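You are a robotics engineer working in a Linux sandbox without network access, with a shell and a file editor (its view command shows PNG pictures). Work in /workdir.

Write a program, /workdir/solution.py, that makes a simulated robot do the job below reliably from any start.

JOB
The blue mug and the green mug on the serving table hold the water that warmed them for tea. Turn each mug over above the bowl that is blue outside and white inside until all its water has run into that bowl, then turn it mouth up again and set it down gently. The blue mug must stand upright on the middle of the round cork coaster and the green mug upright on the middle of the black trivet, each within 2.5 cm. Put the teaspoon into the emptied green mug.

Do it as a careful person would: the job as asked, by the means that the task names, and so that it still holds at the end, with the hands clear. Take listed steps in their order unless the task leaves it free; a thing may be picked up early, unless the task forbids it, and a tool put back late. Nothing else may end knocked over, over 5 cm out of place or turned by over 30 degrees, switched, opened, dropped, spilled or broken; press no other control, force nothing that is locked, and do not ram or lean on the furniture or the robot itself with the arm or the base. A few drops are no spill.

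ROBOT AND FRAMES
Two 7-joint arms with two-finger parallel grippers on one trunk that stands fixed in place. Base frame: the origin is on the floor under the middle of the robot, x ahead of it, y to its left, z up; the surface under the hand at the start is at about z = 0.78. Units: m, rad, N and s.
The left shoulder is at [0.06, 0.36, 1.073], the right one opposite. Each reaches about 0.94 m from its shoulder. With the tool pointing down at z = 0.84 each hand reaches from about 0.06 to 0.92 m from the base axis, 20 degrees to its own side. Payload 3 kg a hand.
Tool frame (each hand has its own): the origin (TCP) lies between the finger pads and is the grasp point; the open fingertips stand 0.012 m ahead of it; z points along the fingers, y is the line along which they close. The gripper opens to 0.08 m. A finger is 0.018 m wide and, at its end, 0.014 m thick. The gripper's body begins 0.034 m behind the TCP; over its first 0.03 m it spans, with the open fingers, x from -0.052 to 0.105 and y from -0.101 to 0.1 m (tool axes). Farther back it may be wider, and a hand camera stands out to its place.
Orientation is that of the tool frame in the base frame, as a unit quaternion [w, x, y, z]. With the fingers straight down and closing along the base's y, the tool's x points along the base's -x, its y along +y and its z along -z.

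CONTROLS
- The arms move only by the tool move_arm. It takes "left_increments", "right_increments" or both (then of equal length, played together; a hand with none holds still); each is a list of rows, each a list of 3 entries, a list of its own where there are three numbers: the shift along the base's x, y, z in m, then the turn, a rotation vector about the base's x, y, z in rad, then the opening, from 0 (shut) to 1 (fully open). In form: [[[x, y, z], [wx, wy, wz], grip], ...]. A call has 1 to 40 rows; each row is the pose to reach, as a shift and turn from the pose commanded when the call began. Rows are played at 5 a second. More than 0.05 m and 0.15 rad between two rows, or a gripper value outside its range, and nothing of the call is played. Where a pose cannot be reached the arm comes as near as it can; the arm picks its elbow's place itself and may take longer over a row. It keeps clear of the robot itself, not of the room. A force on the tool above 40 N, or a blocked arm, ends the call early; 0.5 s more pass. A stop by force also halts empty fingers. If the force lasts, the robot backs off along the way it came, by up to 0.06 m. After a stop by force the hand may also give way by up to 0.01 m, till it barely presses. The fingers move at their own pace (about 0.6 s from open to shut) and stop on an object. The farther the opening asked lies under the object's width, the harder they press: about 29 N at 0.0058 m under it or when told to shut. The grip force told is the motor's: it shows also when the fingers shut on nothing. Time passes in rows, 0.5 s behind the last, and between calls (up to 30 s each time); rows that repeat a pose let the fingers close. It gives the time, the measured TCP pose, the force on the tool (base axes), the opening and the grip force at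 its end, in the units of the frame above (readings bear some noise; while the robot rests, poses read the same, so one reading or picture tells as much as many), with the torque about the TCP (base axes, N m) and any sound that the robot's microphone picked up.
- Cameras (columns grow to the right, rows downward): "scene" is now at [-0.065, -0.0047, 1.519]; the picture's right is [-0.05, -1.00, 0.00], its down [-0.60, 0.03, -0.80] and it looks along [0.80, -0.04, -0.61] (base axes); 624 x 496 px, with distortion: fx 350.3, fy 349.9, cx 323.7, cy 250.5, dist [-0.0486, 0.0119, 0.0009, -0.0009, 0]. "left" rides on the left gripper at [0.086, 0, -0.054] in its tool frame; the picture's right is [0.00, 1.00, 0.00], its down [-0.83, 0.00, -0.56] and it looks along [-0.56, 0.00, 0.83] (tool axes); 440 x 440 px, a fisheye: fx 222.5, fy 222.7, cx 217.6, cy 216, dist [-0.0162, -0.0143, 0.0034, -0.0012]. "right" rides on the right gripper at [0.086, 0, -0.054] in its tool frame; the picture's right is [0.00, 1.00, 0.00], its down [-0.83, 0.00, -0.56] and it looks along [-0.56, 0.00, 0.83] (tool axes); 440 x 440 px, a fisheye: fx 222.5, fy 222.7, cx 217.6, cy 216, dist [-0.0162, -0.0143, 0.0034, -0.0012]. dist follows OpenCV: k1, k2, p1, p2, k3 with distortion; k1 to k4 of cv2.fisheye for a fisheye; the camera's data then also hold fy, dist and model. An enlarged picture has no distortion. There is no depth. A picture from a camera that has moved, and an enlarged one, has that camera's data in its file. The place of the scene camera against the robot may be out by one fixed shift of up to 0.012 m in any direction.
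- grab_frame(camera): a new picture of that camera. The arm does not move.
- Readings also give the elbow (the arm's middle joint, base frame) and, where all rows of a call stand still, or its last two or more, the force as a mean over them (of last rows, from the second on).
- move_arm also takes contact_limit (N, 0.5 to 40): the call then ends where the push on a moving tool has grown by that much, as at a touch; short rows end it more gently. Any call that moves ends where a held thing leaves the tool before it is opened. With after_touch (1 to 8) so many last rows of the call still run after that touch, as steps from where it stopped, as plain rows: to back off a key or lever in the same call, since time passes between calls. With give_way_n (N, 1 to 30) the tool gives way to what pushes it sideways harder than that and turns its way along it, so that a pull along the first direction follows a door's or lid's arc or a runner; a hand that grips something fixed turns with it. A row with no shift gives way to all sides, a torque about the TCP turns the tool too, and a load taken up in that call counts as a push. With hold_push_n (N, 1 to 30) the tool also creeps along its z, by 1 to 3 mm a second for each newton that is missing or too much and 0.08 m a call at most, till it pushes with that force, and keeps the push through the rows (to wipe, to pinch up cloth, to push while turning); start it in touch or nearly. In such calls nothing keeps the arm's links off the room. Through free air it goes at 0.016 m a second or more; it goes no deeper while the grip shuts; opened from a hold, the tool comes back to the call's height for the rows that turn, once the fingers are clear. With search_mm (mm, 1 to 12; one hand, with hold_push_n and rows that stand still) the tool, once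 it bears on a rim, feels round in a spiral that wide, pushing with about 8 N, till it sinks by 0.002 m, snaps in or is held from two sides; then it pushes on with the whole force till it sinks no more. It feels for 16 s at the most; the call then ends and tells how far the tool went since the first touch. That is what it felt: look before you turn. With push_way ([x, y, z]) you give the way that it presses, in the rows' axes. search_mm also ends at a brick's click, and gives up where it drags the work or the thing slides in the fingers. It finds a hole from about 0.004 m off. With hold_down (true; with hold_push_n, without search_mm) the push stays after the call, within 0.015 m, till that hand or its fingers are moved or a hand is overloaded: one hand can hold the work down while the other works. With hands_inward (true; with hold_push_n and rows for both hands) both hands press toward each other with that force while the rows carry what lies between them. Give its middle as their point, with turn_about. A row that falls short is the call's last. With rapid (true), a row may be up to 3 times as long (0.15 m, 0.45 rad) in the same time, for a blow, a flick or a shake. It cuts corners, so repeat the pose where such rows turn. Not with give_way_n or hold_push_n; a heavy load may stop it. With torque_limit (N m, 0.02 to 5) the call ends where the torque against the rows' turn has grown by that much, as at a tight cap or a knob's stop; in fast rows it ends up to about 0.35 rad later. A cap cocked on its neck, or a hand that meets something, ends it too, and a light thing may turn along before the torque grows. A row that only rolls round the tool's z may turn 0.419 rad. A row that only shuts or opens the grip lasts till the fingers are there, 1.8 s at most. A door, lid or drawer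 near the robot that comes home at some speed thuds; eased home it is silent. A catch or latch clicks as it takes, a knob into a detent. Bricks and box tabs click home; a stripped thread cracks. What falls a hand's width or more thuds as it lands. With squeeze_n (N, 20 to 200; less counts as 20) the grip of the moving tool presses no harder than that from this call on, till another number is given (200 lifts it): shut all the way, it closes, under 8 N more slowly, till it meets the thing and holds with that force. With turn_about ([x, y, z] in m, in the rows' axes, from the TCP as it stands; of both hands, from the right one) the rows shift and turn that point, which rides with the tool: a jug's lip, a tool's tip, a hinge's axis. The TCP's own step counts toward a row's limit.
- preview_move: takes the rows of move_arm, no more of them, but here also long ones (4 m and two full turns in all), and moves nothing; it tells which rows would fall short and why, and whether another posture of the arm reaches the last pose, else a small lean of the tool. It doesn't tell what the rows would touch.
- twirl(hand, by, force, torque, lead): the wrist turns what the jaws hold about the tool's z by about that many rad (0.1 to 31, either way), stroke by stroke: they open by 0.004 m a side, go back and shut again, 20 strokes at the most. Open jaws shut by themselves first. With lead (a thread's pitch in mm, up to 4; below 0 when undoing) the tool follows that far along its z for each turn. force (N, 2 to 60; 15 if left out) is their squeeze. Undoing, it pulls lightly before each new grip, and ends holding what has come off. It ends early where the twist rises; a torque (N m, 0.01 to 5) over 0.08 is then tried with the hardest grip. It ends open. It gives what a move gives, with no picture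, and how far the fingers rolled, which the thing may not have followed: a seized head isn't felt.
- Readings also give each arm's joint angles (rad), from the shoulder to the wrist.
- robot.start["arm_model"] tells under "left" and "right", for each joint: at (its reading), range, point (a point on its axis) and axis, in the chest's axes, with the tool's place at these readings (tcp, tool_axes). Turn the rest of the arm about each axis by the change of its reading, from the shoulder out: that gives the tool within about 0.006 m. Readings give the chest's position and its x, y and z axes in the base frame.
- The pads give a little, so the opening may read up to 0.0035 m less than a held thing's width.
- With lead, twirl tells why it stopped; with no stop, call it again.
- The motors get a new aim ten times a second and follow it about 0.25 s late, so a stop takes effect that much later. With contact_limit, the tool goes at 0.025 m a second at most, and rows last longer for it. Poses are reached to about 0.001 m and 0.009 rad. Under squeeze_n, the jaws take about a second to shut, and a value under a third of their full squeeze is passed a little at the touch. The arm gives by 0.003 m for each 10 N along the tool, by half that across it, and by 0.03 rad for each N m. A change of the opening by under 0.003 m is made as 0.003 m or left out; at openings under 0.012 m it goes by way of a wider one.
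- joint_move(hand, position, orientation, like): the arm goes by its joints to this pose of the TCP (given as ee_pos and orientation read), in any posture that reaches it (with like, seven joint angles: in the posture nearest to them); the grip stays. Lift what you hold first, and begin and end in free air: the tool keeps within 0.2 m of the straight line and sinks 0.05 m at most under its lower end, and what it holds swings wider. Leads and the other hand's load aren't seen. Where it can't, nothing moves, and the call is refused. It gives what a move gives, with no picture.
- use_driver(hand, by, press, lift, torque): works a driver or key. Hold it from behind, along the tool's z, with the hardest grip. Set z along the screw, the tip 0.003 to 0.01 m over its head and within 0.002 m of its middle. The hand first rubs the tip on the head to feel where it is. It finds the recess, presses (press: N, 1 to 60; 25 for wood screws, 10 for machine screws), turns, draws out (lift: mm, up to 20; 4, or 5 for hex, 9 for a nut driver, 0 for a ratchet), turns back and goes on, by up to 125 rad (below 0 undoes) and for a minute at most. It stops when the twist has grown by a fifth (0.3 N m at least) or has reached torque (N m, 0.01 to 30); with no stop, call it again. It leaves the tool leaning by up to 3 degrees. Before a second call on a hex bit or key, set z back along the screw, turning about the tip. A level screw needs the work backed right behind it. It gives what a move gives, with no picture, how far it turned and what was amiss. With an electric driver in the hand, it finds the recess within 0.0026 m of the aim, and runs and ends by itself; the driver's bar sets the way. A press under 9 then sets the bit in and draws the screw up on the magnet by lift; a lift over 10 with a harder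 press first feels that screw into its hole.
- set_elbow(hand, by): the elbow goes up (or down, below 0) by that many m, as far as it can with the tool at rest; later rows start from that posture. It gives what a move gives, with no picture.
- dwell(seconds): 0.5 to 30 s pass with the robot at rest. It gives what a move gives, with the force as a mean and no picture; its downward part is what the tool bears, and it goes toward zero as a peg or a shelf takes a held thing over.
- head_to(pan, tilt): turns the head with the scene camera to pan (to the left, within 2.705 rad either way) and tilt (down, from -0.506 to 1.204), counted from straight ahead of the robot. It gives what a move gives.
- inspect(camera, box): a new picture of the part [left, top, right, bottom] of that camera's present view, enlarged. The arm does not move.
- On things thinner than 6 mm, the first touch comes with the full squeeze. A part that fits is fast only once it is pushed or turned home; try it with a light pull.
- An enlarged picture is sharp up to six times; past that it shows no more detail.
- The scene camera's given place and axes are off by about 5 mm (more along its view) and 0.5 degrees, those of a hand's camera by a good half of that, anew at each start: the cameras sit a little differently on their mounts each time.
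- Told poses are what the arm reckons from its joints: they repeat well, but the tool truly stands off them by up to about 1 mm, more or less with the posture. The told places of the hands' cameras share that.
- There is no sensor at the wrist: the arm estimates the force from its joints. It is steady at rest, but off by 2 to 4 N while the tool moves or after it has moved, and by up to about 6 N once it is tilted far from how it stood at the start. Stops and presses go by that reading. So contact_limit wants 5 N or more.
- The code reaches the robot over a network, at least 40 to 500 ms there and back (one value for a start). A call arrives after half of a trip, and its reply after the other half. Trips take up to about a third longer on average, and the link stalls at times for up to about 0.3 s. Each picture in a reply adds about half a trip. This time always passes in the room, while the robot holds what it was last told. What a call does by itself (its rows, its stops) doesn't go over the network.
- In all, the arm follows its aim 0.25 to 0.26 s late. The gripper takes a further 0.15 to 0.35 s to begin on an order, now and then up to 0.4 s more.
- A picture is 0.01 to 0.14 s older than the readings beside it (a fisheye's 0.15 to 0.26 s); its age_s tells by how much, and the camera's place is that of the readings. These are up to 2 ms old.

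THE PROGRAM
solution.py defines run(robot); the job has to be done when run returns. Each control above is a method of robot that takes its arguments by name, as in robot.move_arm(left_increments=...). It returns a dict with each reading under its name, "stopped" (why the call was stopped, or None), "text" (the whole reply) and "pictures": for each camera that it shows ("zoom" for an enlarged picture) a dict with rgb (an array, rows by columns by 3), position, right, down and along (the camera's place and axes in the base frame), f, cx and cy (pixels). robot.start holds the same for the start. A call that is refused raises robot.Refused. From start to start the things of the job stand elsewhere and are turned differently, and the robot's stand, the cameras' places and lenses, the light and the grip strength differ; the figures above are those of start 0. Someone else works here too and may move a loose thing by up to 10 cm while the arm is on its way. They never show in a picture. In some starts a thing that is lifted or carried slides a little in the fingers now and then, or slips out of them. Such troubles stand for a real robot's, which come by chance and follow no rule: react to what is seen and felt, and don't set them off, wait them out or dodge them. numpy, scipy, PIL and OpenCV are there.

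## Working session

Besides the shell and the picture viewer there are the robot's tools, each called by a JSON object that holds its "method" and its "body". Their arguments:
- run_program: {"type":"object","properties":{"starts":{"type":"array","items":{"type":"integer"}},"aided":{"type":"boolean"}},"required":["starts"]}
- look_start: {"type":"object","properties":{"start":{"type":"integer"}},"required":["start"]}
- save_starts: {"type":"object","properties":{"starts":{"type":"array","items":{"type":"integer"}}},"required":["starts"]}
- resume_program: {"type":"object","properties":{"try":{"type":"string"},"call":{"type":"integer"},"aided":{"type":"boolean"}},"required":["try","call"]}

Start 0 reads:
clock: 0.0
left_ee_pos: [0.4758, 0.2087, 1.1274]
left_orientation: [0.001, 0.0, 1.0, 0.0]
left_wrist_force: [0.0, 0.0, 0.0]
left_torque: [0.0, 0.0, 0.0]
left_opening: 0.08
left_gripper_force: 0.1
left_joint angles: [0.19, -0.363, 0.141, 2.302, 0.054, 1.197, 0.304]
left_elbow: [0.0229, 0.3549, 1.3972]
right_ee_pos: [0.6214, -0.2001, 1.1494]
right_orientation: [0.0, 0.001, 1.0, 0.0]
right_wrist_force: [0.0, 0.0, 0.0]
right_torque: [0.0, 0.0, 0.0]
right_opening: 0.08
right_gripper_force: 0.0
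right_joint angles: [0.197, 0.068, 0.084, 1.78, -0.005, 1.293, 0.283]
right_elbow: [0.1602, -0.333, 1.383]
chest position: [-0.0001, -0.0002, 1.073]
chest axes: [[1.0, -0.0004, 0.0], [0.0004, 1.0, 0.0], [0.0, 0.0, 1.0]]
head pan, tilt: [-0.049, 0.649]
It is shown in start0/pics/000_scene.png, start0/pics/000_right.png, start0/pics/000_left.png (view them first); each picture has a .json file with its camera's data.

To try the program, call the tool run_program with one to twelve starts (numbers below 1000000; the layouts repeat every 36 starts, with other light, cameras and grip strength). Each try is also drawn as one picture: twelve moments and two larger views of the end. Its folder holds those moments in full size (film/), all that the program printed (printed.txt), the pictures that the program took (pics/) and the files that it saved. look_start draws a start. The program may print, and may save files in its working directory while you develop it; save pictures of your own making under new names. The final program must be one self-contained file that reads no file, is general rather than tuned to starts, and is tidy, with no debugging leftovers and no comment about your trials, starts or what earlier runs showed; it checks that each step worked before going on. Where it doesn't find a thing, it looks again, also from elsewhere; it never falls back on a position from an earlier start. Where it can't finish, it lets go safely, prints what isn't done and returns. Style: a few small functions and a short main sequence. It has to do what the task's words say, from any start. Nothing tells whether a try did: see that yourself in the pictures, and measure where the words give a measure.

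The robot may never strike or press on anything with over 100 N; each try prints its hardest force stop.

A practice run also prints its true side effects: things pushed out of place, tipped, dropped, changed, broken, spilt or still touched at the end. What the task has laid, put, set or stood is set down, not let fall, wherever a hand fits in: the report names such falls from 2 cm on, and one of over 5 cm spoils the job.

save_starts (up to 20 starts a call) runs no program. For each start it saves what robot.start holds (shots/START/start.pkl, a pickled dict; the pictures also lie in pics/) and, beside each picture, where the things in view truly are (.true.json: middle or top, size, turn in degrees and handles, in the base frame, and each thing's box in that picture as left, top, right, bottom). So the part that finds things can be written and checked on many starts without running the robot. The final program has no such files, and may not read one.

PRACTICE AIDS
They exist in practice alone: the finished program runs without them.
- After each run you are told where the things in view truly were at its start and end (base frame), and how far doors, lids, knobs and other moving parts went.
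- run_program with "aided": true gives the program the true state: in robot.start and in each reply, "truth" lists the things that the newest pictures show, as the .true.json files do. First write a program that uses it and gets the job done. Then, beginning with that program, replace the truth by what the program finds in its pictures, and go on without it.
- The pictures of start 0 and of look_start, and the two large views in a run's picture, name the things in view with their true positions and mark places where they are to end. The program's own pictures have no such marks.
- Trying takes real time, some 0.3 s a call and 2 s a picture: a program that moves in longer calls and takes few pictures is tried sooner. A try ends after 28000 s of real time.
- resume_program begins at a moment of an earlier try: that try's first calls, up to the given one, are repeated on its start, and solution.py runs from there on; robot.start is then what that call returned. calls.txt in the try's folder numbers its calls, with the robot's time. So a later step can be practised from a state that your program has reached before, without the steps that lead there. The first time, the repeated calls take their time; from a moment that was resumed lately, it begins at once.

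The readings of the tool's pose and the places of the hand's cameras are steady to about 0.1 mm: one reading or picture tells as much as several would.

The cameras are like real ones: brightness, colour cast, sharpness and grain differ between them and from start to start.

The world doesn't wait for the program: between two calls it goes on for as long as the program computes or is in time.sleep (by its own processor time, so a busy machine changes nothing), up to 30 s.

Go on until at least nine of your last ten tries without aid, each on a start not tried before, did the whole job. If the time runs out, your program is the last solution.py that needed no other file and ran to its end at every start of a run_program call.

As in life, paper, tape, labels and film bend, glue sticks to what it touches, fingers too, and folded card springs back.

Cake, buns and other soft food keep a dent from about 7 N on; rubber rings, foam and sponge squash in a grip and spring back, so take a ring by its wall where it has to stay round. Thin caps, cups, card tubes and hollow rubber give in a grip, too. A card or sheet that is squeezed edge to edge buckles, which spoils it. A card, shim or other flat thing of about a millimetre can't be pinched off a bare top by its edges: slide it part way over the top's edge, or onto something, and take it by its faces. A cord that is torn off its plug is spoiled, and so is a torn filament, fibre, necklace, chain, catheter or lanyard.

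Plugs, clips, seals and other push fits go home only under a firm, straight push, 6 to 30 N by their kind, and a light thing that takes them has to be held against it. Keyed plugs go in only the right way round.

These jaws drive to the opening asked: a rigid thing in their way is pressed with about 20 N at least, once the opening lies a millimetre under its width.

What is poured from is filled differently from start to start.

```bash
cd /workdir; ls -laR . | head -50; nproc; free -g; python3 -c "import numpy, scipy, cv2, PIL; print(numpy.__version__, scipy.__version__, cv2.__version__, PIL.__version__)"; python3 --version; for f in start0/pics/*.json; do echo $f; cat $f; echo; done
```

```text
.:
total 16
drwxr-xr-x  4 agent agent 4096 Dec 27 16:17 .
drwxr-xr-x 22 root  root  4096 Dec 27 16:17 ..
drwxr-xr-x  2 agent agent 4096 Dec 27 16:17 pics
drwxr-xr-x  3 agent agent 4096 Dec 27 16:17 start0

./pics:
total 8
drwxr-xr-x 2 agent agent 4096 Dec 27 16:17 .
drwxr-xr-x 4 agent agent 4096 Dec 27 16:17 ..

./start0:
total 12
drwxr-xr-x 3 agent agent 4096 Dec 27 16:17 .
drwxr-xr-x 4 agent agent 4096 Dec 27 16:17 ..
drwxr-xr-x 2 agent agent 4096 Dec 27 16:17 pics

./start0/pics:
total 880
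drwxr-xr-x 2 agent agent   4096 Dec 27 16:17 .
drwxr-xr-x 3 agent agent   4096 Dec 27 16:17 ..
-rw-r--r-- 1 agent agent    274 Jan  1  1970 000_left.json
-rw-r--r-- 1 agent agent 244615 Jan  1  1970 000_left.png
-rw-r--r-- 1 agent agent    273 Jan  1  1970 000_right.json
-rw-r--r-- 1 agent agent 239423 Jan  1  1970 000_right.png
-rw-r--r-- 1 agent agent    276 Jan  1  1970 000_scene.json
-rw-r--r-- 1 agent agent 393098 Jan  1  1970 000_scene.png
2
               total        used        free      shared  buff/cache   available
Mem:               3           0           3           0           0           3
Swap:              0           0           0
2.3.5 1.16.1 4.12.0 12.3.0
Python 3.13.15
start0/pics/000_left.json
{"position": [0.3898, 0.2084, 1.1811], "right": [-0.0004, 1.0, 0.0008], "down": [0.8266, -0.0002, 0.5627], "along": [0.5627, 0.0009, -0.8266], "f": 222.5, "cx": 217.6, "cy": 216.0, "fy": 222.7, "dist": [-0.0162, -0.0143, 0.0034, -0.0012], "model": "fisheye", "age_s": 0.222}
start0/pics/000_right.json
{"position": [0.5353, -0.2001, 1.2034], "right": [0.0006, 1.0, 0.001], "down": [0.8274, -0.0011, 0.5616], "along": [0.5616, 0.0004, -0.8274], "f": 222.5, "cx": 217.6, "cy": 216.0, "fy": 222.7, "dist": [-0.0162, -0.0143, 0.0034, -0.0012], "model": "fisheye", "age_s": 0.237}
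start0/pics/000_scene.json
{"position": [-0.065, -0.0047, 1.519], "right": [-0.0486, -0.9988, 0.0], "down": [-0.6046, 0.0294, -0.796], "along": [0.7951, -0.0387, -0.6053], "f": 350.3, "cx": 323.7, "cy": 250.5, "fy": 349.9, "dist": [-0.0486, 0.0119, 0.0009, -0.0009, 0], "model": "radial", "age_s": 0.05}
```

View /workdir/start0/pics/000_scene.png

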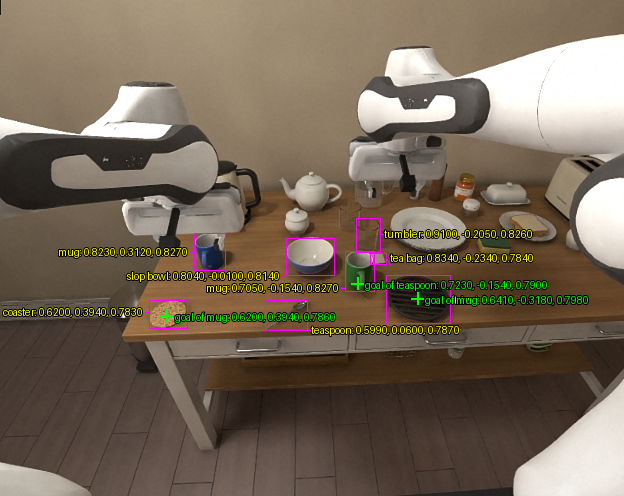

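View /workdir/start0/pics/000_right.png

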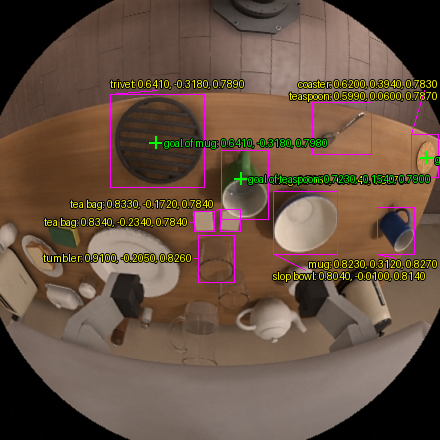

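View /workdir/start0/pics/000_left.png

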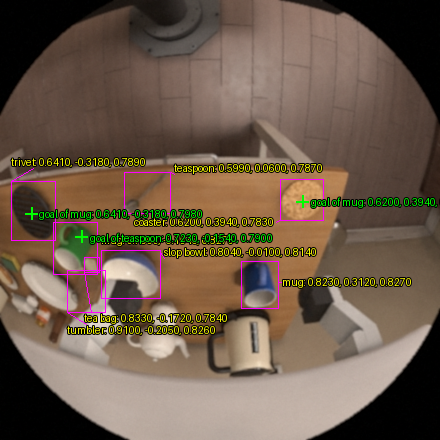

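{"method": "save_starts", "body": {"starts": [0,1,2,3,4,5,6,7,8,9,10,11,12,13,14,15,16,17,18,19]}}

```text
shots/0: start.pkl, pics/000_scene.true.json, pics/000_right.true.json, pics/000_left.true.json
shots/1: start.pkl, pics/000_scene.true.json, pics/000_right.true.json, pics/000_left.true.json
shots/2: start.pkl, pics/000_scene.true.json, pics/000_right.true.json, pics/000_left.true.json
shots/3: start.pkl, pics/000_scene.true.json, pics/000_right.true.json, pics/000_left.true.json
shots/4: start.pkl, pics/000_scene.true.json, pics/000_right.true.json, pics/000_left.true.json
shots/5: start.pkl, pics/000_scene.true.json, pics/000_right.true.json, pics/000_left.true.json
shots/6: start.pkl, pics/000_scene.true.json, pics/000_right.true.json, pics/000_left.true.json
shots/7: start.pkl, pics/000_scene.true.json, pics/000_right.true.json, pics/000_left.true.json
shots/8: start.pkl, pics/000_scene.true.json, pics/000_right.true.json, pics/000_left.true.json
shots/9: start.pkl, pics/000_scene.true.json, pics/000_right.true.json, pics/000_left.true.json
shots/10: start.pkl, pics/000_scene.true.json, pics/000_right.true.json, pics/000_left.true.json
shots/11: start.pkl, pics/000_scene.true.json, pics/000_right.true.json, pics/000_left.true.json
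shots/12: start.pkl, pics/000_scene.true.json, pics/000_right.true.json, pics/000_left.true.json
shots/13: start.pkl, pics/000_scene.true.json, pics/000_right.true.json, pics/000_left.true.json
shots/14: start.pkl, pics/000_scene.true.json, pics/000_right.true.json, pics/000_left.true.json
shots/15: start.pkl, pics/000_scene.true.json, pics/000_right.true.json, pics/000_left.true.json
shots/16: start.pkl, pics/000_scene.true.json, pics/000_right.true.json, pics/000_left.true.json
shots/17: start.pkl, pics/000_scene.true.json, pics/000_right.true.json, pics/000_left.true.json
shots/18: start.pkl, pics/000_scene.true.json, pics/000_right.true.json, pics/000_left.true.json
shots/19: start.pkl, pics/000_scene.true.json, pics/000_right.true.json, pics/000_left.true.json
```

```bash
cd /workdir; ls shots/0 shots/0/pics; cat shots/0/pics/000_scene.true.json; echo; python3 -c "
import pickle
s=pickle.load(open('shots/0/start.pkl','rb'))
for k,v in s.items():
    if k=='pictures':
        for c,p in v.items(): print(c,{a:(b if a!='rgb' else b.shape) for a,b in p.items()})
    else: print(k,':',v)
"
```

```text
shots/0:
pics
start.pkl

shots/0/pics:
000_left.json
000_left.png
000_left.true.json
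000_right.json
000_right.png
000_right.true.json
000_scene.json
000_scene.png
000_scene.true.json
{"time_s": 0.0, "things": [{"name": "mug", "centre": [0.823, 0.312, 0.827], "size": [0.116, 0.078, 0.095], "yaw": 180.0, "tilt": 0, "foot_top_z": [0.78, 0.875], "handles": [[0.77, 0.312, 0.835]], "box": [194, 233, 225, 270]}, {"name": "slop bowl", "centre": [0.804, -0.01, 0.814], "size": [0.15, 0.148, 0.068], "yaw": 93.0, "tilt": 0, "foot_top_z": [0.78, 0.848], "box": [286, 238, 334, 275]}, {"name": "coaster", "top": [0.62, 0.394, 0.786], "size": [0.08, 0.08], "yaw": 99.0}, {"name": "mug", "centre": [0.705, -0.154, 0.827], "size": [0.116, 0.078, 0.095], "yaw": 180.0, "tilt": 0, "foot_top_z": [0.78, 0.875], "handles": [[0.651, -0.154, 0.835]], "box": [345, 251, 374, 291]}, {"name": "trivet", "top": [0.641, -0.318, 0.798], "size": [0.122, 0.122], "yaw": 79.0}, {"name": "teaspoon", "centre": [0.599, 0.06, 0.787], "size": [0.14, 0.029, 0.014], "yaw": -52.0, "tilt": 0, "foot_top_z": [0.78, 0.794], "handles": [[0.587, 0.075, 0.787]], "box": [265, 300, 307, 330]}, {"name": "trivet", "centre": [0.641, -0.318, 0.789], "size": [0.18, 0.18, 0.018], "yaw": 79.0, "tilt": 0, "foot_top_z": [0.78, 0.798], "box": [386, 275, 450, 323]}, {"name": "coaster", "centre": [0.62, 0.394, 0.783], "size": [0.1, 0.1, 0.006], "yaw": 99.0, "tilt": 0, "foot_top_z": [0.78, 0.786], "box": [149, 300, 187, 328]}, {"name": "tea bag", "centre": [0.833, -0.172, 0.784], "corners": [[0.857, -0.196, 0.784], [0.861, -0.154, 0.784], [0.809, -0.149, 0.784], [0.805, -0.191, 0.784]], "top_z": 0.788}, {"name": "tea bag", "centre": [0.834, -0.234, 0.784], "corners": [[0.809, -0.257, 0.784], [0.861, -0.254, 0.784], [0.859, -0.212, 0.784], [0.807, -0.215, 0.784]], "top_z": 0.788, "box": [370, 253, 386, 264]}, {"name": "tumbler",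 "centre": [0.91, -0.205, 0.826], "size": [0.08, 0.078, 0.092], "yaw": -90.0, "tilt": 0, "foot_top_z": [0.78, 0.872], "box": [356, 218, 380, 252]}]}
stopped : None
text : clock: 0.0
left_ee_pos: [0.4758, 0.2087, 1.1274]
left_orientation: [0.001, 0.0, 1.0, 0.0]
left_wrist_force: [0.0, 0.0, 0.0]
left_torque: [0.0, 0.0, 0.0]
left_opening: 0.08
left_gripper_force: 0.1
left_joint angles: [0.19, -0.363, 0.141, 2.302, 0.054, 1.197, 0.304]
left_elbow: [0.0229, 0.3549, 1.3972]
right_ee_pos: [0.6214, -0.2001, 1.1494]
right_orientation: [0.0, 0.001, 1.0, 0.0]
right_wrist_force: [0.0, 0.0, 0.0]
right_torque: [0.0, 0.0, 0.0]
right_opening: 0.08
right_gripper_force: 0.0
right_joint angles: [0.197, 0.068, 0.084, 1.78, -0.005, 1.293, 0.283]
right_elbow: [0.1602, -0.333, 1.383]
chest position: [-0.0001, -0.0002, 1.073]
chest axes: [[1.0, -0.0004, 0.0], [0.0004, 1.0, 0.0], [0.0, 0.0, 1.0]]
head pan, tilt: [-0.049, 0.649]
clock : 0.0
left_ee_pos : [0.4758, 0.2087, 1.1274]
left_orientation : [0.001, 0.0, 1.0, 0.0]
left_wrist_force : [0.0, 0.0, 0.0]
left_torque : [0.0, 0.0, 0.0]
left_opening : 0.08
left_gripper_force : 0.1
left_joint angles : [0.19, -0.363, 0.141, 2.302, 0.054, 1.197, 0.304]
left_elbow : [0.0229, 0.3549, 1.3972]
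right_ee_pos : [0.6214, -0.2001, 1.1494]
right_orientation : [0.0, 0.001, 1.0, 0.0]
right_wrist_force : [0.0, 0.0, 0.0]
right_torque : [0.0, 0.0, 0.0]
right_opening : 0.08
right_gripper_force : 0.0
right_joint angles : [0.197, 0.068, 0.084, 1.78, -0.005, 1.293, 0.283]
right_elbow : [0.1602, -0.333, 1.383]
chest position : [-0.0001, -0.0002, 1.073]
chest axes : [[1.0, -0.0004, 0.0], [0.0004, 1.0, 0.0], [0.0, 0.0, 1.0]]
head pan, tilt : [-0.049, 0.649]
scene {'position': array([-0.065 , -0.0047,  1.519 ]), 'right': array([-0.0486, -0.9988,  0.    ]), 'down': array([-0.6046,  0.0294, -0.796 ]), 'along': array([ 0.7951, -0.0387, -0.6053]), 'f': 350.3, 'cx': 323.7, 'cy': 250.5, 'fy': 349.9, 'dist': array([-0.0486,  0.0119,  0.0009, -0.0009,  0.    ]), 'model': 'radial', 'age_s': 0.05, 'rgb': (496, 624, 3)}
right {'position': array([ 0.5353, -0.2001,  1.2034]), 'right': array([6.e-04, 1.e+00, 1.e-03]), 'down': array([ 0.8274, -0.0011,  0.5616]), 'along': array([ 5.616e-01,  4.000e-04, -8.274e-01]), 'f': 222.5, 'cx': 217.6, 'cy': 216.0, 'fy': 222.7, 'dist': array([-0.0162, -0.0143,  0.0034, -0.0012]), 'model': 'fisheye', 'age_s': 0.237, 'rgb': (440, 440, 3)}
left {'position': array([0.3898, 0.2084, 1.1811]), 'right': array([-4.e-04,  1.e+00,  8.e-04]), 'down': array([ 8.266e-01, -2.000e-04,  5.627e-01]), 'along': array([ 0.5627,  0.0009, -0.8266]), 'f': 222.5, 'cx': 217.6, 'cy': 216.0, 'fy': 222.7, 'dist': array([-0.0162, -0.0143,  0.0034, -0.0012]), 'model': 'fisheye', 'age_s': 0.222, 'rgb': (440, 440, 3)}
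arm_model : {'left': {'at': [0.19007, -0.36233, 0.14207, 2.30279, 0.05323, 1.1973, 0.30351], 'range': [[-2.86234, 2.86234], [-1.72788, 1.72788], [-2.86234, 2.86234], [0.10472, 3.03687], [-2.86234, 2.86234], [-0.57596, 3.12414], [-3.64774, 2.07694]], 'point': [[0.06, 0.36, 0.0], [0.06, 0.36, 0.0], [-0.05, 0.3812, 0.2955], [0.0228, 0.3553, 0.3244], [0.3914, 0.2352, 0.2614], [0.3914, 0.2352, 0.2614], [0.4755, 0.2089, 0.1545]], 'axis': [[0.0, 0.0, -1.0], [0.1889, 0.982, 0.0], [0.3481, -0.067, -0.9351], [0.3171, 0.9471, 0.0502], [-0.8889, 0.2783, 0.3639], [0.299, 0.9542, 0.0006], [-0.0011, -0.0003, 1.0]], 'slides': [False, False, False, False, False, False, False], 'tcp': [0.4756, 0.2089, 0.0545], 'tool_axes': [[-1.0, 0.0001, -0.0011], [0.0001, 1.0, 0.0003], [0.0011, 0.0003, -1.0]]}, 'right': {'at': [0.19775, 0.06894, 0.08308, 1.78041, -0.00559, 1.29259, 0.28309], 'range': [[-2.86234, 2.86234], [-1.72788, 1.72788], [-2.86234, 2.86234], [0.10472, 3.03687], [-2.86234, 2.86234], [-0.57596, 3.12414], [-3.64774, 2.07694]], 'point': [[0.06, -0.36, 0.0], [0.06, -0.36, 0.0], [0.0813, -0.3557, 0.3153], [0.1604, -0.3329, 0.3096], [0.5369, -0.2242, 0.2834], [0.5369, -0.2242, 0.2834], [0.6214, -0.1997, 0.1765]], 'axis': [[0.0, 0.0, 1.0], [-0.1964, 0.9805, 0.0], [0.0675, 0.0135, 0.9976], [-0.2769, 0.9609, 0.0057], [0.9235, 0.2678, -0.2747], [-0.2784, 0.9605, 0.0003], [0.0, 0.0003, -1.0]], 'slides': [False, False, False, False, False, False, False], 'tcp': [0.6214, -0.1997, 0.0765], 'tool_axes': [[-1.0, 0.001, 0.0], [0.001, 1.0, 0.0003], [0.0, 0.0003, -1.0]]}}
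```

{"method": "save_starts", "body": {"starts": [20,21,22,23,24,25,26,27,28,29,30,31,32,33,34,35]}}

```text
shots/20: start.pkl, pics/000_scene.true.json, pics/000_right.true.json, pics/000_left.true.json
shots/21: start.pkl, pics/000_scene.true.json, pics/000_right.true.json, pics/000_left.true.json
shots/22: start.pkl, pics/000_scene.true.json, pics/000_right.true.json, pics/000_left.true.json
shots/23: start.pkl, pics/000_scene.true.json, pics/000_right.true.json, pics/000_left.true.json
shots/24: start.pkl, pics/000_scene.true.json, pics/000_right.true.json, pics/000_left.true.json
shots/25: start.pkl, pics/000_scene.true.json, pics/000_right.true.json, pics/000_left.true.json
shots/26: start.pkl, pics/000_scene.true.json, pics/000_right.true.json, pics/000_left.true.json
shots/27: start.pkl, pics/000_scene.true.json, pics/000_right.true.json, pics/000_left.true.json
shots/28: start.pkl, pics/000_scene.true.json, pics/000_right.true.json, pics/000_left.true.json
shots/29: start.pkl, pics/000_scene.true.json, pics/000_right.true.json, pics/000_left.true.json
shots/30: start.pkl, pics/000_scene.true.json, pics/000_right.true.json, pics/000_left.true.json
shots/31: start.pkl, pics/000_scene.true.json, pics/000_right.true.json, pics/000_left.true.json
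shots/32: start.pkl, pics/000_scene.true.json, pics/000_right.true.json, pics/000_left.true.json
shots/33: start.pkl, pics/000_scene.true.json, pics/000_right.true.json, pics/000_left.true.json
shots/34: start.pkl, pics/000_scene.true.json, pics/000_right.true.json, pics/000_left.true.json
shots/35: start.pkl, pics/000_scene.true.json, pics/000_right.true.json, pics/000_left.true.json
```

```bash
cd /workdir; mkdir -p dev; cat > dev/truth.py <<'E'
import json,glob,pickle,numpy as np
def things(s):
    out=[]
    for c in ['scene','left','right']:
        for t in json.load(open(f'/workdir/shots/{s}/pics/000_{c}.true.json'))['things']:
            t={k:v for k,v in t.items() if k!='box'}
            if t not in out: out.append(t)
    return out
def start(s): return pickle.load(open(f'/workdir/shots/{s}/start.pkl','rb'))
E
cd dev; python3 -c "
from truth import *
for s in range(20):
    st=start(s)
    print('---',s,st['left_ee_pos'],st['right_ee_pos'],st['head pan, tilt'], st['pictures']['scene']['position'])
    for t in things(s):
        if 'centre' in t and t['name']!='tea bag': print('  ',t['name'],t['centre'],t.get('size'),t.get('yaw'),t.get('foot_top_z'),t.get('handles',''))
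"
```

```text
--- 0 [0.4758, 0.2087, 1.1274] [0.6214, -0.2001, 1.1494] [-0.049, 0.649] [-0.065  -0.0047  1.519 ]
   mug [0.823, 0.312, 0.827] [0.116, 0.078, 0.095] 180.0 [0.78, 0.875] [[0.77, 0.312, 0.835]]
   slop bowl [0.804, -0.01, 0.814] [0.15, 0.148, 0.068] 93.0 [0.78, 0.848] 
   mug [0.705, -0.154, 0.827] [0.116, 0.078, 0.095] 180.0 [0.78, 0.875] [[0.651, -0.154, 0.835]]
   teaspoon [0.599, 0.06, 0.787] [0.14, 0.029, 0.014] -52.0 [0.78, 0.794] [[0.587, 0.075, 0.787]]
   trivet [0.641, -0.318, 0.789] [0.18, 0.18, 0.018] 79.0 [0.78, 0.798] 
   coaster [0.62, 0.394, 0.783] [0.1, 0.1, 0.006] 99.0 [0.78, 0.786] 
   tumbler [0.91, -0.205, 0.826] [0.08, 0.078, 0.092] -90.0 [0.78, 0.872] 
--- 1 [0.5027, 0.1111, 1.1443] [0.452, -0.2559, 1.1332] [-0.136, 0.717] [-0.069  -0.013   1.5124]
   mug [0.739, 0.273, 0.827] [0.116, 0.078, 0.095] 180.0 [0.78, 0.875] [[0.686, 0.273, 0.835]]
   slop bowl [0.856, 0.029, 0.814] [0.15, 0.148, 0.068] 68.0 [0.78, 0.848] 
   mug [0.599, -0.187, 0.827] [0.116, 0.078, 0.095] 180.0 [0.78, 0.875] [[0.545, -0.187, 0.835]]
   teaspoon [0.656, -0.102, 0.787] [0.14, 0.029, 0.014] -170.0 [0.78, 0.794] [[0.675, -0.099, 0.787]]
   coaster [0.664, 0.141, 0.783] [0.1, 0.1, 0.006] -94.0 [0.78, 0.786] 
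--- 2 [0.6392, 0.1167, 1.1243] [0.5393, -0.3092, 1.1885] [-0.023, 0.56] [-0.0613 -0.0022  1.5281]
   mug [0.788, 0.176, 0.827] [0.116, 0.078, 0.095] 180.0 [0.78, 0.875] [[0.734, 0.176, 0.835]]
   slop bowl [0.901, -0.116, 0.814] [0.15, 0.148, 0.068] -92.0 [0.78, 0.848] 
   mug [0.665, -0.276, 0.827] [0.116, 0.078, 0.095] 180.0 [0.78, 0.875] [[0.611, -0.276, 0.835]]
   teaspoon [0.649, -0.152, 0.787] [0.14, 0.029, 0.014] -100.0 [0.78, 0.794] [[0.652, -0.133, 0.787]]
   coaster [0.66, 0.198, 0.783] [0.1, 0.1, 0.006] 176.0 [0.78, 0.786] 
--- 3 [0.5567, 0.1549, 1.1582] [0.4719, -0.2377, 1.1634] [-0.117, 0.75] [-0.0705 -0.011   1.5093]
   mug [0.865, 0.39, 0.827] [0.116, 0.078, 0.095] 180.0 [0.78, 0.875] [[0.812, 0.39, 0.835]]
   slop bowl [0.836, 0.076, 0.814] [0.15, 0.148, 0.068] -72.0 [0.78, 0.848] 
   mug [0.624, -0.284, 0.827] [0.116, 0.078, 0.095] 180.0 [0.78, 0.875] [[0.57, -0.284, 0.835]]
   teaspoon [0.587, 0.001, 0.787] [0.14, 0.029, 0.014] 54.0 [0.78, 0.794] [[0.576, -0.015, 0.787]]
   coaster [0.599, 0.319, 0.783] [0.1, 0.1, 0.006] -106.0 [0.78, 0.786] 
--- 4 [0.642, 0.1608, 1.2085] [0.5319, -0.3422, 1.2013] [-0.079, 0.511] [-0.0601 -0.0081  1.5332]
   mug [0.908, 0.154, 0.827] [0.116, 0.078, 0.095] 180.0 [0.78, 0.875] [[0.854, 0.154, 0.835]]
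   slop bowl [0.916, -0.07, 0.814] [0.15, 0.148, 0.068] 90.0 [0.78, 0.848] 
   mug [0.715, -0.183, 0.827] [0.116, 0.078, 0.095] 180.0 [0.78, 0.875] [[0.661, -0.183, 0.835]]
   teaspoon [0.749, -0.093, 0.787] [0.14, 0.029, 0.014] -4.0 [0.78, 0.794] [[0.73, -0.092, 0.787]]
--- 5 [0.3451, 0.6683, 1.1462] [0.5924, -0.2585, 1.152] [-0.164, 0.654] [-0.0665 -0.0161  1.5185]
   mug [0.955, 0.405, 0.827] [0.116, 0.078, 0.095] 180.0 [0.78, 0.875] [[0.902, 0.405, 0.835]]
   slop bowl [0.694, 0.195, 0.814] [0.15, 0.148, 0.068] -113.0 [0.78, 0.848] 
   mug [0.629, -0.132, 0.827] [0.116, 0.078, 0.095] 180.0 [0.78, 0.875] [[0.575, -0.132, 0.835]]
   teaspoon [0.712, 0.035, 0.787] [0.14, 0.029, 0.014] 0.0 [0.78, 0.794] [[0.693, 0.035, 0.787]]
   trivet [0.646, -0.401, 0.789] [0.18, 0.18, 0.018] 39.0 [0.78, 0.798] 
--- 6 [0.3473, 0.6664, 1.1425] [0.5774, -0.222, 1.1979] [0.037, 0.799] [-0.0725  0.0034  1.5048]
   mug [0.948, 0.47, 0.827] [0.116, 0.078, 0.095] 180.0 [0.78, 0.875] [[0.895, 0.47, 0.835]]
   slop bowl [0.86, 0.092, 0.814] [0.15, 0.148, 0.068] 134.0 [0.78, 0.848] 
   mug [0.772, -0.118, 0.827] [0.116, 0.078, 0.095] 180.0 [0.78, 0.875] [[0.718, -0.118, 0.835]]
   teaspoon [0.655, 0.015, 0.787] [0.14, 0.029, 0.014] -126.0 [0.78, 0.794] [[0.666, 0.031, 0.787]]
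   trivet [0.683, -0.353, 0.789] [0.18, 0.18, 0.018] 2.0 [0.78, 0.798] 
--- 7 [0.5338, 0.2714, 1.1886] [0.5035, -0.2426, 1.1346] [-0.169, 0.672] [-0.0672 -0.0165  1.517 ]
   mug [0.814, 0.342, 0.827] [0.116, 0.078, 0.095] 180.0 [0.78, 0.875] [[0.761, 0.342, 0.835]]
   slop bowl [0.87, -0.065, 0.814] [0.15, 0.148, 0.068] -4.0 [0.78, 0.848] 
   mug [0.706, -0.112, 0.827] [0.116, 0.078, 0.095] 180.0 [0.78, 0.875] [[0.652, -0.112, 0.835]]
   teaspoon [0.645, 0.032, 0.787] [0.14, 0.029, 0.014] 87.0 [0.78, 0.794] [[0.644, 0.012, 0.787]]
   trivet [0.653, -0.329, 0.789] [0.18, 0.18, 0.018] 71.0 [0.78, 0.798] 
   coaster [0.614, 0.24, 0.783] [0.1, 0.1, 0.006] 23.0 [0.78, 0.786] 
--- 8 [0.5835, 0.2357, 1.1895] [0.514, -0.1484, 1.1375] [-0.065, 0.799] [-0.0726 -0.0059  1.5048]
   mug [0.868, 0.318, 0.827] [0.116, 0.078, 0.095] 180.0 [0.78, 0.875] [[0.815, 0.318, 0.835]]
   slop bowl [0.836, 0.085, 0.814] [0.15, 0.148, 0.068] -35.0 [0.78, 0.848] 
   mug [0.666, -0.091, 0.827] [0.116, 0.078, 0.095] 180.0 [0.78, 0.875] [[0.612, -0.091, 0.835]]
   teaspoon [0.593, 0.049, 0.787] [0.14, 0.029, 0.014] 95.0 [0.78, 0.794] [[0.595, 0.029, 0.787]]
   trivet [0.641, -0.301, 0.789] [0.18, 0.18, 0.018] -5.0 [0.78, 0.798] 
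   coaster [0.626, 0.327, 0.783] [0.1, 0.1, 0.006] 26.0 [0.78, 0.786] 
--- 9 [0.5466, 0.1868, 1.1466] [0.5259, -0.1605, 1.172] [-0.108, 0.654] [-0.0657 -0.0107  1.5186]
   mug [0.94, 0.347, 0.827] [0.116, 0.078, 0.095] 180.0 [0.78, 0.875] [[0.887, 0.347, 0.835]]
   slop bowl [0.855, 0.144, 0.814] [0.15, 0.148, 0.068] 174.0 [0.78, 0.848] 
   mug [0.744, -0.164, 0.827] [0.116, 0.078, 0.095] 180.0 [0.78, 0.875] [[0.69, -0.164, 0.835]]
   teaspoon [0.645, -0.06, 0.787] [0.14, 0.029, 0.014] 85.0 [0.78, 0.794] [[0.644, -0.08, 0.787]]
   coaster [0.674, 0.412, 0.783] [0.1, 0.1, 0.006] 94.0 [0.78, 0.786] 
--- 10 [0.5487, 0.3591, 1.122] [0.6113, -0.2073, 1.1876] [-0.124, 0.724] [-0.0692 -0.0117  1.5117]
   mug [0.686, 0.392, 0.827] [0.116, 0.078, 0.095] 180.0 [0.78, 0.875] [[0.632, 0.392, 0.835]]
   slop bowl [0.847, 0.177, 0.814] [0.15, 0.148, 0.068] -113.0 [0.78, 0.848] 
   mug [0.628, -0.096, 0.827] [0.116, 0.078, 0.095] 180.0 [0.78, 0.875] [[0.574, -0.096, 0.835]]
   teaspoon [0.596, 0.137, 0.787] [0.14, 0.029, 0.014] 38.0 [0.78, 0.794] [[0.581, 0.125, 0.787]]
   coaster [0.63, 0.26, 0.783] [0.1, 0.1, 0.006] -180.0 [0.78, 0.786] 
   trivet [0.67, -0.347, 0.789] [0.18, 0.18, 0.018] -2.0 [0.78, 0.798] 
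--- 11 [0.5619, 0.268, 1.1993] [0.4917, -0.1609, 1.1757] [-0.12, 0.504] [-0.0603 -0.0126  1.5339]
   mug [0.921, 0.131, 0.827] [0.116, 0.078, 0.095] 180.0 [0.78, 0.875] [[0.868, 0.131, 0.835]]
   slop bowl [0.75, 0.205, 0.814] [0.15, 0.148, 0.068] -23.0 [0.78, 0.848] 
   mug [0.681, -0.176, 0.827] [0.116, 0.078, 0.095] 180.0 [0.78, 0.875] [[0.627, -0.176, 0.835]]
   teaspoon [0.758, 0.036, 0.787] [0.14, 0.029, 0.014] 4.0 [0.78, 0.794] [[0.739, 0.034, 0.787]]
--- 12 [0.5489, 0.2443, 1.1196] [0.5394, -0.2565, 1.2232] [-0.115, 0.866] [-0.0772 -0.01    1.4988]
   mug [0.756, 0.367, 0.827] [0.116, 0.078, 0.095] 180.0 [0.78, 0.875] [[0.703, 0.367, 0.835]]
   slop bowl [0.876, 0.093, 0.814] [0.15, 0.148, 0.068] -45.0 [0.78, 0.848] 
   mug [0.644, -0.157, 0.827] [0.116, 0.078, 0.095] 180.0 [0.78, 0.875] [[0.59, -0.157, 0.835]]
   teaspoon [0.732, 0.044, 0.787] [0.14, 0.029, 0.014] 86.0 [0.78, 0.794] [[0.731, 0.024, 0.787]]
   coaster [0.644, 0.242, 0.783] [0.1, 0.1, 0.006] -15.0 [0.78, 0.786] 
--- 13 [0.6586, 0.2283, 1.1913] [0.5788, -0.1702, 1.1748] [-0.178, 0.654] [-0.0667 -0.0175  1.5185]
   mug [0.858, 0.387, 0.827] [0.116, 0.078, 0.095] 180.0 [0.78, 0.875] [[0.805, 0.387, 0.835]]
   slop bowl [0.951, 0.069, 0.814] [0.15, 0.148, 0.068] -16.0 [0.78, 0.848] 
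   mug [0.732, -0.15, 0.827] [0.116, 0.078, 0.095] 180.0 [0.78, 0.875] [[0.678, -0.15, 0.835]]
   teaspoon [0.703, 0.009, 0.787] [0.14, 0.029, 0.014] 100.0 [0.78, 0.794] [[0.707, -0.01, 0.787]]
   coaster [0.781, 0.26, 0.783] [0.1, 0.1, 0.006] 10.0 [0.78, 0.786] 
   trivet [0.741, -0.306, 0.789] [0.18, 0.18, 0.018] 0.0 [0.78, 0.798] 
--- 14 [0.5444, 0.215, 1.1256] [0.5574, -0.2715, 1.1919] [0.023, 0.789] [-0.0719  0.0022  1.5057]
   mug [0.784, 0.3, 0.827] [0.116, 0.078, 0.095] 180.0 [0.78, 0.875] [[0.731, 0.3, 0.835]]
   slop bowl [0.88, 0.125, 0.814] [0.15, 0.148, 0.068] 97.0 [0.78, 0.848] 
   mug [0.646, -0.197, 0.827] [0.116, 0.078, 0.095] 180.0 [0.78, 0.875] [[0.592, -0.197, 0.835]]
   teaspoon [0.711, -0.076, 0.787] [0.14, 0.029, 0.014] 62.0 [0.78, 0.794] [[0.702, -0.093, 0.787]]
   trivet [0.616, -0.372, 0.789] [0.18, 0.18, 0.018] 91.0 [0.78, 0.798] 
   coaster [0.71, 0.455, 0.783] [0.1, 0.1, 0.006] -84.0 [0.78, 0.786] 
--- 15 [0.6239, 0.2476, 1.1914] [0.617, -0.3007, 1.1616] [0.04, 0.499] [-0.0594  0.0043  1.5345]
   mug [0.815, 0.256, 0.827] [0.116, 0.078, 0.095] 180.0 [0.78, 0.875] [[0.762, 0.256, 0.835]]
   slop bowl [0.907, 0.102, 0.814] [0.15, 0.148, 0.068] 80.0 [0.78, 0.848] 
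   mug [0.69, -0.179, 0.827] [0.116, 0.078, 0.095] 180.0 [0.78, 0.875] [[0.636, -0.179, 0.835]]
   teaspoon [0.687, 0.057, 0.787] [0.14, 0.029, 0.014] -95.0 [0.78, 0.794] [[0.689, 0.076, 0.787]]
   trivet [0.706, -0.523, 0.789] [0.18, 0.18, 0.018] 28.0 [0.78, 0.798] 
--- 16 [0.6029, 0.2378, 1.1431] [0.5302, -0.2088, 1.1555] [0.124, 0.757] [-0.0709  0.0116  1.5085]
   mug [0.955, 0.331, 0.827] [0.116, 0.078, 0.095] 180.0 [0.78, 0.875] [[0.902, 0.331, 0.835]]
   slop bowl [0.879, 0.086, 0.814] [0.15, 0.148, 0.068] 60.0 [0.78, 0.848] 
   mug [0.72, -0.173, 0.827] [0.116, 0.078, 0.095] 180.0 [0.78, 0.875] [[0.666, -0.173, 0.835]]
   teaspoon [0.701, 0.127, 0.787] [0.14, 0.029, 0.014] 87.0 [0.78, 0.794] [[0.7, 0.107, 0.787]]
   coaster [0.779, 0.405, 0.783] [0.1, 0.1, 0.006] -65.0 [0.78, 0.786] 
--- 17 [0.5941, 0.1435, 1.181] [0.4617, -0.2615, 1.1838] [-0.059, 0.682] [-0.0665 -0.0058  1.5158]
   mug [0.931, 0.268, 0.827] [0.116, 0.078, 0.095] 180.0 [0.78, 0.875] [[0.877, 0.268, 0.835]]
   slop bowl [0.848, -0.005, 0.814] [0.15, 0.148, 0.068] -34.0 [0.78, 0.848] 
   mug [0.787, -0.194, 0.827] [0.116, 0.078, 0.095] 180.0 [0.78, 0.875] [[0.733, -0.194, 0.835]]
   teaspoon [0.63, 0.023, 0.787] [0.14, 0.029, 0.014] 81.0 [0.78, 0.794] [[0.627, 0.004, 0.787]]
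   coaster [0.67, 0.171, 0.783] [0.1, 0.1, 0.006] -174.0 [0.78, 0.786] 
--- 18 [0.5325, 0.2287, 1.1593] [0.5805, -0.2445, 1.1501] [-0.023, 0.653] [-0.065  -0.0022  1.5187]
   mug [0.852, 0.224, 0.827] [0.116, 0.078, 0.095] 180.0 [0.78, 0.875] [[0.799, 0.224, 0.835]]
   slop bowl [0.821, 0.081, 0.814] [0.15, 0.148, 0.068] 92.0 [0.78, 0.848] 
   mug [0.731, -0.126, 0.827] [0.116, 0.078, 0.095] 180.0 [0.78, 0.875] [[0.677, -0.126, 0.835]]
   teaspoon [0.651, 0.018, 0.787] [0.14, 0.029, 0.014] -145.0 [0.78, 0.794] [[0.667, 0.029, 0.787]]
   trivet [0.633, -0.331, 0.789] [0.18, 0.18, 0.018] 105.0 [0.78, 0.798] 
   coaster [0.662, 0.352, 0.783] [0.1, 0.1, 0.006] -59.0 [0.78, 0.786] 
--- 19 [0.5283, 0.2212, 1.2021] [0.5448, -0.219, 1.1554] [0.045, 0.824] [-0.0741  0.0042  1.5025]
   mug [0.778, 0.323, 0.827] [0.116, 0.078, 0.095] 180.0 [0.78, 0.875] [[0.725, 0.323, 0.835]]
   slop bowl [0.859, 0.167, 0.814] [0.15, 0.148, 0.068] -85.0 [0.78, 0.848] 
   mug [0.729, -0.206, 0.827] [0.116, 0.078, 0.095] 180.0 [0.78, 0.875] [[0.675, -0.206, 0.835]]
   teaspoon [0.642, 0.04, 0.787] [0.14, 0.029, 0.014] -52.0 [0.78, 0.794] [[0.63, 0.055, 0.787]]
   trivet [0.732, -0.394, 0.789] [0.18, 0.18, 0.018] -3.0 [0.78, 0.798] 
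   coaster [0.674, 0.196, 0.783] [0.1, 0.1, 0.006] 10.0 [0.78, 0.786] 
```

```bash
cd /workdir/dev; cat > mont.py <<'E'
import sys,cv2,numpy as np
from truth import *
def mont(ims,cols,fn):
    h=max(i.shape[0] for i in ims); w=max(i.shape[1] for i in ims)
    rows=(len(ims)+cols-1)//cols
    M=np.zeros((rows*h,cols*w,3),np.uint8)
    for k,i in enumerate(ims):
        M[k//cols*h:k//cols*h+i.shape[0],k%cols*w:k%cols*w+i.shape[1]]=i
    cv2.imwrite(fn,M[:,:,::-1])
if __name__=='__main__':
  for b in range(4):
    ims=[]
    for s in range(b*9,b*9+9):
        im=start(s)['pictures']['scene']['rgb'][60:440].copy()
        cv2.putText(im,str(s),(10,30),0,1,(255,255,0),2)
        ims.append(im)
    mont(ims,3,f'm{b}.png')
E
python3 mont.py; python3 -c "
from truth import *
for s in range(20,36):
    st=start(s)
    print('---',s,st['left_ee_pos'],st['right_ee_pos'])
    print('   ',[(t['name'][:4],t['centre'][:2],t.get('yaw')) for t in things(s) if 'centre' in t and t['name']!='tea bag'])
"
```

```text
--- 20 [0.4629, 0.2542, 1.2178] [0.5162, -0.1511, 1.2072]
    [('mug', [0.844, 0.461], 180.0), ('slop', [0.882, 0.054], 159.0), ('mug', [0.729, -0.093], 180.0), ('teas', [0.671, -0.014], -176.0)]
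--- 21 [0.6353, 0.2836, 1.1593] [0.5689, -0.2089, 1.1405]
    [('mug', [0.858, 0.319], 180.0), ('slop', [0.916, 0.084], 173.0), ('mug', [0.734, -0.144], 180.0), ('teas', [0.777, 0.129], 98.0), ('coas', [0.678, 0.356], 135.0), ('triv', [0.692, -0.36], -11.0)]
--- 22 [0.4869, 0.2191, 1.1889] [0.4839, -0.2588, 1.1505]
    [('mug', [0.882, 0.412], 180.0), ('slop', [0.88, -0.044], 110.0), ('mug', [0.648, -0.204], 180.0), ('teas', [0.662, 0.059], 102.0)]
--- 23 [0.649, 0.2514, 1.1243] [0.5181, -0.236, 1.1218]
    [('mug', [0.876, 0.395], 180.0), ('slop', [0.916, 0.067], -109.0), ('mug', [0.746, -0.221], 180.0), ('teas', [0.726, -0.125], 173.0), ('coas', [0.65, 0.288], -166.0), ('triv', [0.692, -0.406], 158.0)]
--- 24 [0.4939, 0.2822, 1.205] [0.5598, -0.2777, 1.1767]
    [('mug', [0.956, 0.342], 180.0), ('slop', [0.917, 0.108], -179.0), ('mug', [0.775, -0.156], 180.0), ('teas', [0.875, -0.038], -154.0), ('triv', [0.68, -0.346], 107.0)]
--- 25 [0.5314, 0.3825, 1.1284] [0.5554, -0.0943, 1.1925]
    [('mug', [0.846, 0.476], 180.0), ('slop', [0.88, 0.156], -160.0), ('mug', [0.764, -0.036], 180.0), ('teas', [0.667, 0.124], -62.0), ('coas', [0.662, 0.325], 107.0)]
--- 26 [0.5096, 0.2423, 1.1549] [0.5993, -0.1358, 1.2124]
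    [('mug', [0.877, 0.305], 180.0), ('slop', [0.955, 0.091], 131.0), ('mug', [0.777, 0.053], 180.0), ('teas', [0.682, 0.039], 96.0), ('coas', [0.701, 0.282], -161.0)]
--- 27 [0.5229, 0.1649, 1.1513] [0.5595, -0.2924, 1.1878]
    [('mug', [0.797, 0.447], 180.0), ('slop', [0.824, 0.217], -167.0), ('mug', [0.676, -0.237], 180.0), ('teas', [0.67, -0.01], -90.0), ('coas', [0.65, 0.251], -111.0), ('triv', [0.722, -0.43], -177.0)]
--- 28 [0.4666, 0.2306, 1.1494] [0.6272, -0.2447, 1.1759]
    [('mug', [0.848, 0.218], 180.0), ('slop', [0.864, 0.03], -122.0), ('mug', [0.651, -0.147], 180.0), ('teas', [0.654, -0.022], 94.0), ('triv', [0.681, -0.358], 77.0), ('coas', [0.657, 0.28], 42.0)]
--- 29 [0.3399, 0.6732, 1.1391] [0.6397, -0.2137, 1.1846]
    [('mug', [0.966, 0.423], 180.0), ('slop', [0.872, 0.173], 141.0), ('mug', [0.765, -0.108], 180.0), ('teas', [0.642, 0.09], 126.0)]
--- 30 [0.5686, 0.1656, 1.2162] [0.5902, -0.2664, 1.1213]
    [('mug', [0.835, 0.352], 180.0), ('slop', [0.853, 0.012], -63.0), ('mug', [0.785, -0.215], 180.0), ('teas', [0.67, -0.06], -90.0), ('triv', [0.733, -0.492], -97.0)]
--- 31 [0.5126, 0.2084, 1.2031] [0.5174, -0.1431, 1.2137]
    [('mug', [0.925, 0.459], 180.0), ('slop', [0.846, 0.079], 7.0), ('mug', [0.74, -0.133], 180.0), ('teas', [0.643, -0.006], 49.0)]
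--- 32 [0.4605, 0.3371, 1.1425] [0.4787, -0.0779, 1.204]
    [('mug', [0.872, 0.487], 180.0), ('slop', [0.923, -0.006], 7.0), ('mug', [0.695, 0.022], 180.0), ('teas', [0.648, 0.173], -139.0), ('coas', [0.659, 0.414], -177.0)]
--- 33 [0.5543, 0.3224, 1.2059] [0.6303, -0.171, 1.1208]
    [('mug', [0.777, 0.474], 180.0), ('slop', [0.836, 0.079], -128.0), ('mug', [0.732, -0.092], 180.0), ('teas', [0.686, 0.126], -76.0), ('triv', [0.721, -0.39], -10.0)]
--- 34 [0.4954, 0.2203, 1.2108] [0.4935, -0.1806, 1.2185]
    [('mug', [0.869, 0.502], 180.0), ('slop', [0.887, 0.142], 160.0), ('mug', [0.675, -0.099], 180.0), ('teas', [0.667, 0.124], 100.0)]
--- 35 [0.5349, 0.1989, 1.1921] [0.5899, -0.2368, 1.153]
    [('mug', [0.839, 0.357], 180.0), ('slop', [0.83, 0.136], -66.0), ('mug', [0.604, -0.199], 180.0), ('teas', [0.683, -0.04], -98.0), ('triv', [0.66, -0.494], 157.0)]
```

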